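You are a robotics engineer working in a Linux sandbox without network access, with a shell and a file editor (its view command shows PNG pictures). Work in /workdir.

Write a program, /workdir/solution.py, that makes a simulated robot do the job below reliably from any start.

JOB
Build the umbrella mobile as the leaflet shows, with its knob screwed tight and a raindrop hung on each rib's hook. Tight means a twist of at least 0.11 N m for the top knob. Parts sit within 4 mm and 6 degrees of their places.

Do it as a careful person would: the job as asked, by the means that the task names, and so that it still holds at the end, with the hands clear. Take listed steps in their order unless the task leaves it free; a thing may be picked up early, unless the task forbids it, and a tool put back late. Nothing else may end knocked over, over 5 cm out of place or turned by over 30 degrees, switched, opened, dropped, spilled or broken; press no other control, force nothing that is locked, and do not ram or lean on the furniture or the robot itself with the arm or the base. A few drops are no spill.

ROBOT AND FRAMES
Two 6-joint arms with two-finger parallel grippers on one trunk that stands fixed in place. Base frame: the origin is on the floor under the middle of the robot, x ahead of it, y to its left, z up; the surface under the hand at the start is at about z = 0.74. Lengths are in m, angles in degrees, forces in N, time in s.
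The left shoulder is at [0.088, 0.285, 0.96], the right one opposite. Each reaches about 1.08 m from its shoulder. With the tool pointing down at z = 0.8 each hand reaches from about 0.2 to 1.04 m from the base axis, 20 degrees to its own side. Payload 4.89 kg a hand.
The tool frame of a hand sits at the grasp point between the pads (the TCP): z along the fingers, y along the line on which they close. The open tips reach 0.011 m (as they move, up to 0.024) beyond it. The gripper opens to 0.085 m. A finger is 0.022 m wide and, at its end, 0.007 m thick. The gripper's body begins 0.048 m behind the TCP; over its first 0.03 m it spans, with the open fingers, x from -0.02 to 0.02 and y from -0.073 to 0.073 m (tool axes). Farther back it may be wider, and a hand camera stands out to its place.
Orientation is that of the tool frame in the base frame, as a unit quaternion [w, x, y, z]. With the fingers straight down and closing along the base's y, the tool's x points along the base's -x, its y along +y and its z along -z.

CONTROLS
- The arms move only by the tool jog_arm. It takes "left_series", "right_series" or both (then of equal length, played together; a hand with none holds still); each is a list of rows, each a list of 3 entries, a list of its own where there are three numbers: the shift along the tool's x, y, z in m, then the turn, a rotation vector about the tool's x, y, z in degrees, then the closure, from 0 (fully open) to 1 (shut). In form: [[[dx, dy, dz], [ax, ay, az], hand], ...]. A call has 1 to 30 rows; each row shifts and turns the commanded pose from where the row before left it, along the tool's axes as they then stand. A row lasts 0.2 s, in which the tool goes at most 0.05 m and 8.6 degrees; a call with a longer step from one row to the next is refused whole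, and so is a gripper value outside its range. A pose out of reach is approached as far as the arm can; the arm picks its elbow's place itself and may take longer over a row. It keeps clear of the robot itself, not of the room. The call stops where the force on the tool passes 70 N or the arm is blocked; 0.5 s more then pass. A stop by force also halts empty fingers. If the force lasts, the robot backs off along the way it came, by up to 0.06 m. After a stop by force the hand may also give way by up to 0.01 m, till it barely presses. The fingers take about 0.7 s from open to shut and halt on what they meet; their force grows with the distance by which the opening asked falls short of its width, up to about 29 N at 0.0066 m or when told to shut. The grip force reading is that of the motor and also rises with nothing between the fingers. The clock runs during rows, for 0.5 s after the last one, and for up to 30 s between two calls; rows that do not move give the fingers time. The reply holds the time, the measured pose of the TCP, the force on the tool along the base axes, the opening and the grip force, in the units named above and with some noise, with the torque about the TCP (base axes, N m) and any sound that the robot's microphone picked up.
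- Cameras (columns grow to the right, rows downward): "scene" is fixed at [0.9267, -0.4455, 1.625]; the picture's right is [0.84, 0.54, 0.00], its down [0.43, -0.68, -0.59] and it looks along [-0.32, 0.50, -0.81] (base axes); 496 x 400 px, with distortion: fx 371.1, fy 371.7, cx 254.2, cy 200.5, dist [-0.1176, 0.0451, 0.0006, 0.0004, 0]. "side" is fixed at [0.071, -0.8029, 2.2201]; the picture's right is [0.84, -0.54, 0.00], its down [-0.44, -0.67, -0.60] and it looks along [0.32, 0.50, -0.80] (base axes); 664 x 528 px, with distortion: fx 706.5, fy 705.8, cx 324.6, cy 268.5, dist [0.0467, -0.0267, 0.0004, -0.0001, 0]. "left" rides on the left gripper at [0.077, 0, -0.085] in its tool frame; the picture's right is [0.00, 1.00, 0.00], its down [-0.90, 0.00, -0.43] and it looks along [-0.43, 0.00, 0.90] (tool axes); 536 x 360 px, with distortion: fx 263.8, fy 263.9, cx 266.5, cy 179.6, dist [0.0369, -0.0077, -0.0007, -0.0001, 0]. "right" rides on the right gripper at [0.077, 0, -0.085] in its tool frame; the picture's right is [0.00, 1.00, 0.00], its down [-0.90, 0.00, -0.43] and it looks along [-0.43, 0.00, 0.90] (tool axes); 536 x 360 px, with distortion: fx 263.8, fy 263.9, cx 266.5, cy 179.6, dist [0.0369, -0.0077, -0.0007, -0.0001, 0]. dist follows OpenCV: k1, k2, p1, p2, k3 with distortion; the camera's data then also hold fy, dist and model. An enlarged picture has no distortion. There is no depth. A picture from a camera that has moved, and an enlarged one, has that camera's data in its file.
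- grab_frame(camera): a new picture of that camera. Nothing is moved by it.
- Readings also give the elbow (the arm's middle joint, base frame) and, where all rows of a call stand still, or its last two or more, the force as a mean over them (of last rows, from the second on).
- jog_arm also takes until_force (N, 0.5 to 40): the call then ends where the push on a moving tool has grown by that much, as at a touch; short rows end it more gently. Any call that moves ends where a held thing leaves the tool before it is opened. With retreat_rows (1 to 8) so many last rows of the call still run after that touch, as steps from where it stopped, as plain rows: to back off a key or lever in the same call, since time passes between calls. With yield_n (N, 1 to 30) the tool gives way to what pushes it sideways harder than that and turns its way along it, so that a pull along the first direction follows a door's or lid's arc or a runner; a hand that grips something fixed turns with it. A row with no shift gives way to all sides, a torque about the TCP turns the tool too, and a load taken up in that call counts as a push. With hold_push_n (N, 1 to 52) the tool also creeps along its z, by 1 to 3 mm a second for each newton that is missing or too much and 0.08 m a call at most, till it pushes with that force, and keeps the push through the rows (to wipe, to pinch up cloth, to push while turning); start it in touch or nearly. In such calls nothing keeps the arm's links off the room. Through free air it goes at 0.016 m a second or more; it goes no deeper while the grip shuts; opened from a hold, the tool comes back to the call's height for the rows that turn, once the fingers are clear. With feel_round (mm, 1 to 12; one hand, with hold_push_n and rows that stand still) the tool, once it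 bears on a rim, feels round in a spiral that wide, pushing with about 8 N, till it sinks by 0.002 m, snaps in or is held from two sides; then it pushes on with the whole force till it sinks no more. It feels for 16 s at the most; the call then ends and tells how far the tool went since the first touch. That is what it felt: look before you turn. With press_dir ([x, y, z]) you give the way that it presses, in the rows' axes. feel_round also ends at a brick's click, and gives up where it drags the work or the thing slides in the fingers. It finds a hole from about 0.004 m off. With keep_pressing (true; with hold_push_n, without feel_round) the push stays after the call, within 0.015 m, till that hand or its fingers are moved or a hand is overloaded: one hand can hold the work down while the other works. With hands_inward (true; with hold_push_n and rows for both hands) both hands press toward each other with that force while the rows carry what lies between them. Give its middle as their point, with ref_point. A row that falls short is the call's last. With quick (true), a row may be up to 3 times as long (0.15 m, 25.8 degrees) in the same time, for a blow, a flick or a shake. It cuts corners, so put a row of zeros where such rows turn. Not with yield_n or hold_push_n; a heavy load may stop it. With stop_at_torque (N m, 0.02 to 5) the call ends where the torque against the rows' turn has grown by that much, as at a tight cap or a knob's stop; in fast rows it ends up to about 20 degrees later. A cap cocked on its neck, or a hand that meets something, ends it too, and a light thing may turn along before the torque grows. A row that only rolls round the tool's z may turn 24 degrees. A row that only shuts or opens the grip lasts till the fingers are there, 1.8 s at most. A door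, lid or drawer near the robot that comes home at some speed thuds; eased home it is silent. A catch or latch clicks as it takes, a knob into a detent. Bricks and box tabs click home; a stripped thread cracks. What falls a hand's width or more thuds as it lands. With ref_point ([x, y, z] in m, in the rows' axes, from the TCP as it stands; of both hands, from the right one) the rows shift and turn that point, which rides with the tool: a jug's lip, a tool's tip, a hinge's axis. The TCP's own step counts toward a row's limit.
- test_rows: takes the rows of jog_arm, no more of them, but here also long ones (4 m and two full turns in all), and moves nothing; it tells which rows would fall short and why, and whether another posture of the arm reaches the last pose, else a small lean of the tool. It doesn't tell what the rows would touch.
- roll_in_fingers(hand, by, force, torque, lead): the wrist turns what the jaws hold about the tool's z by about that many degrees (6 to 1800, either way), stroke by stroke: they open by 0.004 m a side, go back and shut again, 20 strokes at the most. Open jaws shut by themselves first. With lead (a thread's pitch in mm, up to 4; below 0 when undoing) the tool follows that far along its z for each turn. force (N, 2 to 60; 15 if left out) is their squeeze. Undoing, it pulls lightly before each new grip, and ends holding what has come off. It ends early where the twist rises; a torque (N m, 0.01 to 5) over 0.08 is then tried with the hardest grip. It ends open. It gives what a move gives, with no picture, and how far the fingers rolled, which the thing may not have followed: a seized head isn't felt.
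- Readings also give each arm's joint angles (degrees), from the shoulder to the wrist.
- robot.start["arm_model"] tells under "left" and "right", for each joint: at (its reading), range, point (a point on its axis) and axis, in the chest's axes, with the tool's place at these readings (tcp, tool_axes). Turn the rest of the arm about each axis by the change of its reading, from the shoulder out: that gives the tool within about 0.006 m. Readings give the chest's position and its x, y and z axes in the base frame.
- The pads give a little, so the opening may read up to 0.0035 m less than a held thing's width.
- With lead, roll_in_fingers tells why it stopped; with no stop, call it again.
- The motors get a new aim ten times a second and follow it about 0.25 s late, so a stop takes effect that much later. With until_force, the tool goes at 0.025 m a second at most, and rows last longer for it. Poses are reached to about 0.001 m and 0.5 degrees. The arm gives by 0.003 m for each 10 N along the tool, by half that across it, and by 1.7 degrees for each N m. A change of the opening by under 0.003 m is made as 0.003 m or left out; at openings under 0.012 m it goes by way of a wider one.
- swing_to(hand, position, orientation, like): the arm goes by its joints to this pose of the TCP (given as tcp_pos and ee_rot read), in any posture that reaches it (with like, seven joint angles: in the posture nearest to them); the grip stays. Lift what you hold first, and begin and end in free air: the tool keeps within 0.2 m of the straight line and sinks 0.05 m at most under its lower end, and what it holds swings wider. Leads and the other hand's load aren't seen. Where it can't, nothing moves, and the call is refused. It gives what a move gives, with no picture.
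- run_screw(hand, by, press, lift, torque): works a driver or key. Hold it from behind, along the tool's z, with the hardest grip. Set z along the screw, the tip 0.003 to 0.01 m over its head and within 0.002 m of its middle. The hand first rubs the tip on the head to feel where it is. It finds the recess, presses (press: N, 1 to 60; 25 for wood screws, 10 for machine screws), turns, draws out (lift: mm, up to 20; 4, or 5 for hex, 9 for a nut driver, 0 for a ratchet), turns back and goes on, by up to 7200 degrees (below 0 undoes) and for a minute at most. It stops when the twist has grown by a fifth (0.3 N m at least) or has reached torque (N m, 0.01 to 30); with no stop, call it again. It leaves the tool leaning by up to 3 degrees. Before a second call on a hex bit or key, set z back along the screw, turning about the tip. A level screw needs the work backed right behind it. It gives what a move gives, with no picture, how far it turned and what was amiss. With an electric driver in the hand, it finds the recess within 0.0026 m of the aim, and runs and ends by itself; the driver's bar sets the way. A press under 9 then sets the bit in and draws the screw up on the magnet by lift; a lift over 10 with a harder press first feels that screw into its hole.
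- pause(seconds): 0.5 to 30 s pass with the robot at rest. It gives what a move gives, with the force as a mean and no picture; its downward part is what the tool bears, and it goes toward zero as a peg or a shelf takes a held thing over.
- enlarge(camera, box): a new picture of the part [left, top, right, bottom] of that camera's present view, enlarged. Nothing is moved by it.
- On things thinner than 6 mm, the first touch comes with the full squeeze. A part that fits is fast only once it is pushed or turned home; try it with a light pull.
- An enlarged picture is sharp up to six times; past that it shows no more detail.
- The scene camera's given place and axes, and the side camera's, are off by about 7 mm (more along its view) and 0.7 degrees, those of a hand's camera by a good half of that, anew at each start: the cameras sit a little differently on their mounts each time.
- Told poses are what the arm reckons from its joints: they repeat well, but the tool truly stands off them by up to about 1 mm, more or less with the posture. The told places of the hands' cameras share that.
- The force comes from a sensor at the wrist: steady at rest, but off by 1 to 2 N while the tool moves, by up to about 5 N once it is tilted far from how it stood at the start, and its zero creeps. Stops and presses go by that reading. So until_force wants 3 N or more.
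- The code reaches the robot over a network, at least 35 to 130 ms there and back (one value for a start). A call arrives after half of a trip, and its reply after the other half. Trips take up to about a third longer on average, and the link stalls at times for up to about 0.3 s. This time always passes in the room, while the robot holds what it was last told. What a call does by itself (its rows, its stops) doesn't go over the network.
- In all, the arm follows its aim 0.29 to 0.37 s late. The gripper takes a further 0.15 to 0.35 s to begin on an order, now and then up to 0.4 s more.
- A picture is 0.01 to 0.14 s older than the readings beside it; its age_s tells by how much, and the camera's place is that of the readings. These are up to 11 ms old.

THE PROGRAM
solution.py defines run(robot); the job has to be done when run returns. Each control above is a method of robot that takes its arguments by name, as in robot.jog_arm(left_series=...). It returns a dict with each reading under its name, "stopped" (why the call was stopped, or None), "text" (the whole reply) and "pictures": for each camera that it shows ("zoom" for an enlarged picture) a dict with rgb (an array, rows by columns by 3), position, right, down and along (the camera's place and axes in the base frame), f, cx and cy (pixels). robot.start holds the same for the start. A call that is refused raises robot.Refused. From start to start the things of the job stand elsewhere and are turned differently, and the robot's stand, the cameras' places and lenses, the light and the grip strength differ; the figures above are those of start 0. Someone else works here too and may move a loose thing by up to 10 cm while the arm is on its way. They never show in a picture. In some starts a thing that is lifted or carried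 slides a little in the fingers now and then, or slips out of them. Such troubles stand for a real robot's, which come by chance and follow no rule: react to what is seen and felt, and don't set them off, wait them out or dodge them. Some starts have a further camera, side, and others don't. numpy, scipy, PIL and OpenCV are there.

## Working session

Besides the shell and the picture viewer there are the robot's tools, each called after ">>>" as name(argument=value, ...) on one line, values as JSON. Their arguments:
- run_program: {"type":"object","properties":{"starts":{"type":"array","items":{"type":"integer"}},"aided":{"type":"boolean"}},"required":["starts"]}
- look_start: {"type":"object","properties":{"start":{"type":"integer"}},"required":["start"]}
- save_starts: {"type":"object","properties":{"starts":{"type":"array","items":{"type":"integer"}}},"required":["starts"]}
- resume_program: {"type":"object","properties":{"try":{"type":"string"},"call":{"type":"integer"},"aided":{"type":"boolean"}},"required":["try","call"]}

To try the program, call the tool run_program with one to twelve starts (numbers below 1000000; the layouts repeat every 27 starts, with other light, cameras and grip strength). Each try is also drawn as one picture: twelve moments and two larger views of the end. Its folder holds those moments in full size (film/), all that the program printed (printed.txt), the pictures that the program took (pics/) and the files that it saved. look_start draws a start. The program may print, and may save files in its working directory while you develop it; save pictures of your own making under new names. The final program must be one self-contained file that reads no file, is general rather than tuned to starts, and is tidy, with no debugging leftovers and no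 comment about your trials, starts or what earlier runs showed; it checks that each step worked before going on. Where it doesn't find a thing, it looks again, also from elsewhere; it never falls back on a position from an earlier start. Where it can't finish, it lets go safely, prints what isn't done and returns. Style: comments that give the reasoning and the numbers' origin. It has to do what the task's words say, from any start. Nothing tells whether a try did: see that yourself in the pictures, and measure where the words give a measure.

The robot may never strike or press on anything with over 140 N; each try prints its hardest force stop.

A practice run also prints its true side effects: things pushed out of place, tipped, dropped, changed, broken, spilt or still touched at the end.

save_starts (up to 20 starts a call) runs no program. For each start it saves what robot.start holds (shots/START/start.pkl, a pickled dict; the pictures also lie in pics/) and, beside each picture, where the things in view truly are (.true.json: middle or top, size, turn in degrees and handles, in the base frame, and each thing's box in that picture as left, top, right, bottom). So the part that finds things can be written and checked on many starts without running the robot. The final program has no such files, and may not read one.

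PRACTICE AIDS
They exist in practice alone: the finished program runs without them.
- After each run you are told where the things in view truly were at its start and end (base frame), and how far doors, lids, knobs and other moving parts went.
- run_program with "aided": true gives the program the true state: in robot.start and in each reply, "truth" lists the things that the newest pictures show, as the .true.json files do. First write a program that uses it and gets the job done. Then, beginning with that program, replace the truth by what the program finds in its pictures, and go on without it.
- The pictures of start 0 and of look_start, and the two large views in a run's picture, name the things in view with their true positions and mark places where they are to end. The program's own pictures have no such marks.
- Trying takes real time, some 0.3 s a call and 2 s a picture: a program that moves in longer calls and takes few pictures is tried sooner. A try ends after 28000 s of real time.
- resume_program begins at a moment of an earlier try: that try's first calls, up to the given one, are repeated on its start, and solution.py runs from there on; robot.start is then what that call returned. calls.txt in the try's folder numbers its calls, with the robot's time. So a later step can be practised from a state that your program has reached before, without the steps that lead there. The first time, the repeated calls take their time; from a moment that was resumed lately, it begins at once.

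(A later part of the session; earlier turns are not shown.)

```bash
cd /workdir; ls; wc -l src/*.py
```

```text
build.py
dev
pics
runs
shots
solution.py
src
src_028
src_029
src_030
src_034
start0
v
    19 src/00_head.py
    95 src/10_frames.py
   323 src/20_vision.py
   255 src/30_parts.py
   185 src/35_grips.py
   198 src/40_arm.py
   433 src/50_bench.py
   638 src/60_job.py
  2146 total
```

```bash
cd /workdir; cat src/50_bench.py
```

```text
# ---------------------------------------------------------------------------
# The bench: what stands where, and the looking that tells it.
# ---------------------------------------------------------------------------

TABLE = 0.74        # the table's height as the task gives it; it is felt for in calibrate
LIMB = 0.072        # the radius of wrist and forearm, 0.06 m, with a margin
TRAVEL = 0.335      # over the table: a drop, 71 mm below the TCP, then clears the knob by 3 cm
LOW = 0.15          # over the table: a duck then clears all but the mast in the tray, and the hand's camera that too


class Bench:
    """What is known of the table and the things on it, and the means of finding it out."""

    def __init__(self, robot):
        self.robot = robot
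        self.left, self.right = self.arms = Arm(robot, "left"), Arm(robot, "right")
        self.table, self.wall = TABLE, None     # the table's z, and the y of the wall on its left
        self.leaflet = shift(x=2.0)             # the middle of its foot; out of the way till it has been seen
        self.attempt = 0                        # how often the present step has failed
        self.parts = kit()
        self.rng = np.random.default_rng(0)
        # The boards' poses, and "top": the base's frame as the mast leans and turns in its socket.
        self.where = {}

    @property
    def high(self):
        return self.table + TRAVEL

    def other(self, arm):
        return self.right if arm is self.left else self.left

    def built(self, kind):
        return [part for part in self.parts if part.kind is kind and part.state in ("placed", "built")]

    def site(self, part):
        return self.where[part.frame] @ part.site

    def store(self, part):
        return self.where[part.holder] @ part.store

    def standing(self):
        """The parts whose places are known, with their poses."""
        return [(part, self.store(part) if part.state == "stored" else self.site(part))
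                for part in self.parts if part.state in ("stored", "placed", "built")]

    def furniture(self):
        """Points all over the boards and the parts that stand on them."""
        return np.concatenate([carry(self.where[name], board.solid) for name, board in BOARDS.items()]
                              + [carry(pose, part.kind.solid) for part, pose in self.standing()])

    def obstacles(self, point):
        """What stands round a point. Beyond 6 cm only wide parts of the hand matter, and fewer points do."""
        sheet = grid(*[np.arange(-0.3, 0.3, 0.0025)] * 2).reshape(-1, 3)
        # The leaflet leans back by 25 degrees. The sheet is wider than it, so a part may lie beyond its line.
        leaflet = self.leaflet @ shift(x=max(carry(inv(self.leaflet), point)[0] + 0.02, 0)) @ turn(y=-65)
        points = np.r_[self.furniture(), sheet + [*point[:2], self.table], carry(leaflet, sheet),
                       carry(shift(point[0], self.wall, self.table) @ turn(x=90), sheet)]
        distance = np.linalg.norm(points - point, axis=1)
        return points[(self.rng.random(len(points)) * distance ** 2 < 0.06 ** 2) & (distance < 0.4)]

    # -- Places for the hands -------------------------------------------------

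    def free(self, arm, T):
        """Whether the arm can hold this pose clear of the trunk, the wall on the left and the other hand."""
        x, y, _ = carry(T, [(0, 0, -0.242), (0, 0, -0.048), place(CAMERA)]).T
        return (arm.reaches(T) and abs(arm.roll(T)) < 165 and x.min() > 0.24
                and max(*arm.joints(T)[:, 1], y[1], y[2] - 0.03) < self.wall - LIMB
                and np.min(arm.side * (y - self.other(arm).pose[1, 3])) > 0.16)

    def approachable(self, arm, goal, furniture):
        """Whether the hand can come to the goal along its fingers, with wrist and forearm clear of everything."""
        joints = arm.joints(goal)
        limb = np.linspace(joints[:-1], joints[1:], 8).reshape(-1, 3)
        # On a way straight down there is room to lean, should its upper end be out of reach.
        return (self.free(arm, goal) and (goal[2, 2] < -0.99 or self.free(arm, run_up(goal)))
                and limb[:, 2].min() > self.table + LIMB and cdist(limb, furniture[::40]).min() > LIMB)

    def park(self, arm):
        arm.travel(upright([0.42, 0.39 * arm.side, self.high], 0) @ DOWN, self.high)

    def watch(self, arm, height=None):
        """To the post from which this hand sees both the mobile and what the other one holds at this height."""
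        post = sighting(place(at_height(self.where["base"], (height or self.high) - 0.06)), 0.4, -80 * arm.side, 30)
        arm.travel(shift(y=min(self.wall - LIMB - arm.joints(post)[2, 1], 0) * 1.3) @ post, self.high)

    def bring(self, arm, goal):
        """Takes the hand to over the goal. If it is low it stays so, where it can pass the mast in the tray.

        The gripper spans 73 mm to either side, so it keeps 95 mm from the mast, if need be by a way round.
        """
        level = at_height(goal, arm.aim[2, 3])
        mast = place(at_height(self.where["tray"] @ at(*MAST_STORE), level[2, 3]))
        halfway = unit(unit(place(arm.aim) - mast) + unit(place(level) - mast))
        aside = shift(*mast + 0.15 * halfway - place(level)) @ level
        for way in ([level], [aside, level]) if level[2, 3] < self.table + LOW + 0.01 else ():
            corners = np.array([place(T) for T in [arm.aim] + way])
            if np.linalg.norm(np.linspace(corners[:-1], corners[1:]) - mast, axis=-1).min() > 0.095:
                log("bring low", len(way))  # DEV
                return arm.move(*way)
        return arm.travel(at_height(goal, self.high), self.high)

    def vantages(self, arm, point, dip):
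        """The poses, all round a point and at about the height of travel, from which the hand can look at it."""
        distance = max((self.high + 0.075 - point[2]) / np.sin(np.radians(dip)), 0.25)
        poses = [sighting(point, distance, heading, dip) for heading in range(-150, 151, 15)]
        return [T for T in poses if self.free(arm, T)]

    # -- The boards -----------------------------------------------------------

    def note(self, name, T):
        if name == "base":
            self.where["top"] = T @ inv(self.where["base"]) @ self.where["top"] if "top" in self.where else T
        self.where[name] = T

    def find(self, arm, name, anew=False):
        """Seeks a board in wide pictures: over the middle of the table, then nearer, then farther."""
        board, known = BOARDS[name], self.where.get(name)
        level = self.table + board.height * MM
        # Tray and rack are told from their half-turned selves by their contents, which dwindle.
        yaws = range(0, 360, 5) if known is None or name == "base" else yaw_of(known) + np.arange(-40, 41, 5)
        if not arm.load:
            arm.set_fingers(85, now=False)
        for x in (0.7, 0.5, 0.9):
            spot = np.array([x, (0.04 if name == "base" else 0.2) * arm.side, self.table])
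            arm.travel(sighting(spot, 0.52, 0, 70), self.high)
            view = arm.look()
            # What stands on the base hides its shape from the search, so there the outline picks the yaw.
            guesses = search(view, board.patches, shift(*spot[:2], level), 0.45, 0.004, yaws)
            guesses = guesses if name == "base" else guesses[:1]
            T, share = max((refit([view], [board.outline], T, (9, 9, 9, 0, 0, 4), (12, 6, 3, 2))
                            for T in guesses + [known] * (known is not None)), key=lambda fit: fit[1].min())
            log("find", name, x, share, P(T))  # DEV
            if share.min() > 0.35:
                if name == "rack":
                    self.find_wall(view, spot)
                    self.find_leaflet(view, spot)
                if known is None or anew or np.any(gap(known, at_height(T, level)) > (4, 2)):
                    self.note(name, at_height(T, level))
                return
        raise Trouble(f"the {name} is not to be seen")

    def find_wall(self, view, spot):
        """The wall begins where the table's colour ends, left of the spot that is in the middle of the view."""
        strip = spot + grid(np.arange(-0.2, 0.05, 0.01), np.arange(0.3, 0.55, 0.005))
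        tints = np.median(tint(view.under(view.rgb, strip))[..., :2], axis=0)
        self.wall = strip[0, 1 + np.argmax(np.linalg.norm(tints[2:] - tints[:-2], axis=1)), 1]
        log("wall", self.wall)  # DEV

    def find_leaflet(self, view, spot):
        """The leaflet is the largest white patch on the table. It stands on the line that fits closest before that."""
        cells = spot + grid(np.arange(-0.1, 0.5, 0.005), np.arange(-0.5, self.wall - spot[1] - 0.02, 0.005))
        colours = view.under(view.rgb, cells) * view.shows(view.project(cells))[..., None]
        # The fingers are grey too, but far darker than the table, which fills most of the view.
        white = (GREY.member(colours) > 0.5) & (colours.sum(-1) > 0.85 * np.median(view.rgb.sum(-1)))
        blobs = ndimage.label(ndimage.binary_opening(white, iterations=2))[0]
        patch = cells[blobs == 1 + np.argmax(np.bincount(blobs.ravel(), minlength=2)[1:])]
        if len(patch) > 400:        # 100 cm2, more than any part
            poses = [upright(patch.mean(0), yaw) for yaw in range(-25, 26)]
            fronts = [carry(inv(T), patch)[:, 0].min() for T in poses]
            self.leaflet = poses[np.argmax(fronts)] @ shift(x=max(fronts))

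    def follow(self, arm, name, rough=False):
        """Measures a board's place again from where the hand is, just before it is needed.

        Rough is for a camera whose mount is not yet known, which may put the board a centimetre off.
        """
        outline, T = BOARDS[name].outline, self.where[name]
        # The upper and lower edges of tray and rack look alike, and may show as little as 4 mm apart.
        reaches = (16, 12, 8, 4, 2, 1)[0 if rough else 2:] if name == "base" else (2.5, 1.5, 1)
        spread = (9, 9, 9, 1, 1, 3) if rough else (4, 4, 0.5, 0, 0, 2)
        new, share = refit([arm.look(carry(T, outline.points))], [outline], T, spread, reaches)
        log("follow", name, as_nudge(inv(T) @ new), share)  # DEV
        # From this near, 40 % or more of the base's outline is in view, and 20 % or more of the others'.
        if share.min() < (0.25 if name == "base" else 0.14):
            self.moved(arm, name)
        self.note(name, upright([*place(new)[:2], T[2, 3]], yaw_of(new)))

    def moved(self, arm, name):
        """A board does not show where it should: finds it anew and ends the step, to be run again."""
        arm.withdraw(self.high)
        self.find(arm, name)
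        raise Trouble(f"the {name} was not where it had been")

    def calibrate(self, arm):
        """Finds how the camera sits on the hand, from views of the base. Returns the base's pose."""
        base = self.where["base"]
        p, middle = place(base), arm.heading(base @ DOWN)
        views = []

        def view_from(*goals):
            arm.move(*goals)
            views.append(arm.look(carry(base, BASE_TOP.points), 20))
            if refit(views[-1:], [BASE_TOP], base, (9, 9, 9, 1, 1, 3), (12, 8, 4, 2))[1].min() < 0.3:
                raise Trouble("the base was not where it had been")

        for aside in (-0.03, 0.13):
            view_from(upright(p + [-0.03, aside * arm.side, 0.3], middle) @ DOWN)
        low = [arm.eased(upright(p + [0, 0, 0.13], middle) @ DOWN) @ turn(z=a) for a in (0, 100, -100)]
        view_from(at_height(low[0], self.high), low[0])
        view_from(low[1])
        view_from(low[2])
        # The shut fingertips find the height of the base's top, beside the collar.
        arm.set_fingers(0, now=False)
        spot = raised(upright(p + [-0.04, 0.02 * arm.side, 0], middle) @ DOWN, fingertips(0))
        arm.move(raised(spot, 60))
        arm.feel(raised(spot, 15), 6, 5)
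        touched = arm.feel(raised(spot, -12), 4, 2)
        top = carry(arm.pose @ at(z=fingertips(0)), (0, 0, 0))[2]
        if not touched or abs(top - p[2]) > 9 * MM:
            raise Trouble("the base was not where it had been")
        base = at_height(base, top)
        arm.set_fingers(85, now=False)
        view_from(at_height(arm.aim, self.high), sighting(p, 0.44, -80 * arm.side, 40))

        # The three low views differ by a roll of the wrist alone and agree exactly. The others
        # are taken in other postures, and each may be off by a fraction of a millimetre.
        def poses(x):
            slack = [x[10:13], x[13:16], *np.zeros((3, 3)), x[16:19]]
            scale = np.diag([1 + x[19] / 100] * 3 + [1])
            return [inv(view.told @ nudge(x[:6])) @ at(*s) @ base @ nudge([*x[6:9], 0, 0, x[9]]) @ scale
                    for view, s in zip(views, slack)]

        x, shares = fit([(view, BASE_TOP) for view in views], poses,
                        [5, 5, 8, 0.6, 0.6, 0.6, 10, 10, 0.2, 3] + [0.3] * 9 + [0.3], (12, 8, 4, 2, 1, 1))
        log("calibrate", arm.name, base[2, 3] * 1000 - 762, x[:10], shares)  # DEV
        if shares.min() < 0.35:
            raise Trouble("the views of the base do not agree")
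        arm.mount = nudge(x[:6])
        return base @ nudge([*x[6:9], 0, 0, x[9]])

    # -- The mobile -----------------------------------------------------------

    def sight_top(self, arm):
        """Measures how the mast leans and is turned, by the uppermost parts that it carries.

        Its socket leaves it about a degree of lean and a few degrees of turn. Hub and cap are seen
        from straight above, by the hand that is to work on them; the ribs by both hands.
        """
        parts = self.built(RIB) if self.built(KNOB) else self.built(CAP) or self.built(HUB)
        top, models, sites = self.where["top"], [part.kind.models[0] for part in parts], [part.site for part in parts]
        points = np.concatenate([carry(top @ site, model.points) for model, site in zip(models, sites)])
        views = [hand.look(points, 12) for hand in (self.arms if len(parts) > 1 else [arm])]
        spread = (0, 0, 0.3, 1.2, 1.2, 0 if parts[0].kind is CAP else 3)
        new, shares = refit(views, models, top, spread, (7, 4, 2, 1, 0.6), within=sites)
        log("top", as_nudge(inv(self.where["base"]) @ new), np.sort(shares.ravel())[::-1][:4])  # DEV
        if shares.max() < 0.25:
            self.moved(arm, "base")
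        self.where["top"] = at_height(new, top[2, 3])

    def confirm(self, arm, part):
        """Looks whether the part shows where it should: from the watching hand's post, else from nearer."""
        site, model = self.site(part), part.kind.models[0]
        points = carry(site, model.points)
        middle = points.mean(0)
        # The mast leans anew with every drop, which takes the hooks along by a few millimetres.
        leeway = 5.0 if part.kind is DROP else 3.5

        def squareness(T):
            return abs(unit(middle - place(T @ CAMERA)) @ site[:3, 1]) if part.kind.flat else 1.0

        def shows(hand):
            # One picture cannot tell distance, so the outline may only shift and turn across the view.
            view = hand.look(points, 15)
            F = framed(middle, np.cross(middle - place(view.pose), (0, 0, 1)), middle - place(view.pose))
            new, share = refit([view], [model], F, (3, 3, 0, 0, 0, 3), within=inv(F) @ site)
            log("confirm", part, hand.name, gap(F, new), share, squareness(hand.pose))  # DEV
            # Over half of the hub's outline is its slots; with less in view it could be upside down.
            return share.min() > (0.55 if part.kind is HUB else 0.3) and np.all(gap(F, new) < (leeway, 5))

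        def nearer():
            for dip in (50, 40):
                for T in sorted(self.vantages(arm, middle, dip), key=squareness)[:-5:-3]:
                    arm.travel(T, self.high)
                    yield arm

        watcher = self.other(arm)
        if not (squareness(watcher.pose) > 0.35 and shows(watcher) or any(map(shows, nearer()))):
            part.state, part.pose = "lost", site
            raise Trouble(f"the {part} does not show in its place")
        part.state = "built"

    # -- A part that has gone astray --------------------------------------------

    def unexplained(self, view, kind):
        """How much each pixel looks like this kind of part and unlike what is known to be there."""
        paint, tints = kind.models[0].paint, tint(view.rgb)
        like, ground = paint.member(view.rgb), np.zeros(view.size[::-1], int)
        for i, (name, board) in enumerate(BOARDS.items(), 1):
            ground[view.covered(carry(self.where[name], board.solid), 2.5)] = i
        taken, explained = np.zeros(like.shape, bool), np.zeros(like.shape)
        for part, pose in self.standing():
            covered = view.covered(carry(pose, part.kind.solid), 2)
            taken |= covered
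            # Over a known part of the same colour nothing can be told.
            own = part.kind.models[0].paint
            painted, bare = own.member(view.rgb[covered]), WOOD.member(view.rgb[covered])
            alike = 0.75 * painted if own is paint else np.maximum(painted, bare)
            explained[covered] = np.maximum(explained[covered], alike)
        # Nor does the usual tint of the table, or of a board, count on it.
        for i in np.unique(ground[~taken]):
            usual = np.median(tints[(ground == i) & ~taken], axis=0)
            like[ground == i] *= 1 - np.exp(-np.sum(((tints[ground == i] - usual) / (0.13, 0.13, 1.0)) ** 2, axis=1))
        return cv2.GaussianBlur(np.float32(like * (1 - explained)), (0, 0), 1.5)

    def rests(self, kind, T, furniture):
        """Whether a part at this pose touches the furniture or lies on the table; a plate would lie flat there.

        The leaflet's drawings of the parts do neither.
        """
        solid = carry(T, kind.solid)
        height = solid[:, 2].mean() - 4 * MM if kind.flat else solid[:, 2].min()
        return height < self.table + 5 * MM or furniture.query(solid, distance_upper_bound=5 * MM)[0].min() < 5 * MM

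    def recognise(self, part, views, spot):
        """How much of the part shows near the spot in these views, from 0 to 1, and its best pose there."""
        kind = part.kind
        masks = [self.unexplained(view, kind) for view in views]
        # Places that show the colour in two views or more; up high only the mobile could hold anything.
        cells = np.moveaxis(np.mgrid[-0.16:0.16:0.004, -0.16:0.16:0.004, 0:0.24:0.004], 0, -1) + [*spot[:2], self.table]
        # The leaflet has the colour of a splash, but no part shows as much as 3500 mm2.
        seen = np.array([view.under(view.small_blobs(mask, spot, 3500), cells) * view.shows(view.project(cells))
                         for view, mask in zip(views, masks)])
        over_base = np.linalg.norm((cells - place(self.where["base"]))[..., :2], axis=-1) < 0.13
        votes = np.mean(seen * np.roll(seen, 1, axis=0), axis=0) + 2 * seen.prod(0)
        votes = ndimage.gaussian_filter(votes * (over_base | (cells[..., 2] < self.table + 0.1)), 2)
        peaks = (votes == ndimage.maximum_filter(votes, 9)) & (votes > 0.02)
        on, off = kind.probes
        weights = np.r_[np.full(len(on), 1 / len(on)), np.full(len(off), -0.5 / max(len(off), 1))]
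        centred = shift(*kind.solid.mean(0))
        guesses = [self.store(part), self.site(part), part.pose]
        for rank, peak in enumerate(cells[peaks][np.argsort(-votes[peaks])[:6]]):
            distinct = []
            for T in match(views, masks, np.r_[on, off], weights, peak, self.rng):
                if not any(kind.alike(T, U) for U in distinct):
                    distinct.append(T)
            guesses += distinct[:10 if rank == 0 else 5]
        twins = [place(pose @ centred) for other, pose in self.standing() if other.kind is kind]
        best, furniture = (0.0, 0.0, None), KDTree(self.furniture())
        for T in (T @ aspect for T in guesses for aspect in kind.aspects):
            T, shares = refit(views, kind.models, T @ centred, (4, 4, 4, 8, 8, 8), within=inv(centred))
            T = T @ inv(centred)
            coloured = min(0.4 + np.mean([view.under(mask, carry(T @ aspect, on)) for view, mask in zip(views, masks)
                                          for aspect in kind.aspects]), 1)
            coloured *= 1 if self.rests(kind, T, furniture) else 0.6
            weight = evidence(views, kind.models, T, shares) * coloured
            log("   guess", weight, coloured, shares.ravel(), as_nudge(T @ centred))  # DEV
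            if (weight > best[0] and carry(T, kind.solid)[:, 2].min() > self.table - 4 * MM
                    and all(np.linalg.norm(twin - place(T @ centred)) > 6 * MM for twin in twins)):
                best = weight, shares[:, 0].mean() * coloured, T
        return best[1:]

    def look_round(self, spot, half, normal):
        """Three views of a square (m) round the spot: from two sides, 120 degrees apart, and from above.

        None should see a face with this normal edge-on. A little chance makes a second look differ from the first.
        """
        def ray(T):
            return unit(spot - place(T @ CAMERA))

        def merit(T):
            return min(abs(ray(T) @ normal), 0.5) + self.rng.uniform(0, 0.05)

        def apart(a, b):
            return abs(wrap(bearing(ray(a)) - bearing(ray(b))))

        arm = self.left if spot[1] > 0 else self.right
        self.park(self.other(arm))
        arm.set_fingers(85, now=False)
        low = self.vantages(arm, spot, 52)
        steep = self.vantages(arm, spot, 72) or self.vantages(arm, spot, 62) or low
        if len(low) < 2:
            return []
        a, b = max(combinations(low, 2), key=lambda pair: sum(map(merit, pair)) - abs(apart(*pair) - 120) / 200)
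        between = max(steep, key=lambda T: merit(T) + min(apart(T, a), apart(T, b), 60) / 300
                      - abs(arm.roll(T) - arm.roll(a)) / 3000)
        views = []
        for T in (a, between, b):
            arm.travel(T, self.high)
            views.append(arm.look(spot[None], half / MM))
        return views

    def locate(self, part):
        """Seeks a lost part, from where it was last known outward over the table."""
        middle, before = part.kind.solid.mean(0), part.pose
        last = carry(before, middle)
        self.park(self.right)
        for name in ("base", "rack"):
            self.find(self.left, name)
        self.park(self.left)
        self.find(self.right, "tray")
        spots = [np.array([last[0] + x, last[1] + y, self.table + 0.03])
                 for x in np.arange(-3, 4) * 0.2 for y in np.arange(-5, 6) * 0.2]
        # The table is 1.2 m wide; nothing beyond x = 1 m could be reached.
        spots = [spot for spot in spots if 0.25 < spot[0] < 1.0 and 0 < self.wall - spot[1] < 1.2]
        # A plate that stands on edge mostly does so in a slot of its holder. Later searches try other sides.
        normal = (turn(z=self.rng.uniform(0, 180) * (self.attempt >= 4)) @ self.store(part))[:3, 1]
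        # Stray edges bear out a fifth of an outline or so, the part itself half of it or more.
        best = 0.3, None
        for spot in sorted(spots, key=lambda spot: np.linalg.norm(spot - last)):
            views = self.look_round(spot, 0.13, normal)
            merit, pose = self.recognise(part, views, spot) if views else (0, None)
            log("locate", part, spot, merit, None if pose is None else as_nudge(pose))  # DEV
            if merit > 0.18:
                # Enlarged pictures, centred on it, settle whether that is the part and just how it lies.
                part.pose, spot = pose, carry(pose, middle)
                views = self.look_round(spot, np.ptp(part.kind.solid, axis=0).max() / 2 + 0.025,
                                        pose[:3, 1] if part.kind.flat else (0, 0, 1))
                merit, pose = self.recognise(part, views, spot) if views else (0, None)
                log("closer", part, spot, merit, None if pose is None else as_nudge(pose))  # DEV
                best = max(best, (merit, pose), key=lambda option: option[0])
                if merit > 0.45:
                    break
        if best[1] is None:
            part.pose = before
            raise Unseen(f"the {part} is not to be seen")
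        part.state, part.pose = "built" if self.is_home(part, best[1]) else "loose", best[1]
        # How the round mast is turned hardly shows, but back in the tray's socket it can be turned only one way.
        if part.kind is MAST and MAST.alike(part.pose, self.store(part)):
            part.state = "stored"
        # Nor does it show how the knob lies. Till its bore has been seen, it is taken to lie as it did.
        if part.kind is KNOB:
            part.pose = shift(*carry(part.pose, middle) - carry(before, middle)) @ before
            on_rod = np.all(np.abs(place(part.pose) - place(raised(self.site(part), 3))) < np.array([4, 4, 6]) * MM)
            part.state = "placed" if on_rod else "loose"

    def is_home(self, part, pose):
        """Whether the pose is within the job's 4 mm and 6 degrees of the part's site, with a little to spare."""
        error, middle = inv(self.site(part)) @ pose, part.kind.solid.mean(0)
        askew = abs(wrap(yaw_of(error), part.kind.period)) * part.kind.flat
        return (np.linalg.norm(carry(error, middle) - middle) < 3.2 * MM
                and error[2, 2] > np.cos(np.radians(5)) and askew < 5.5)
```

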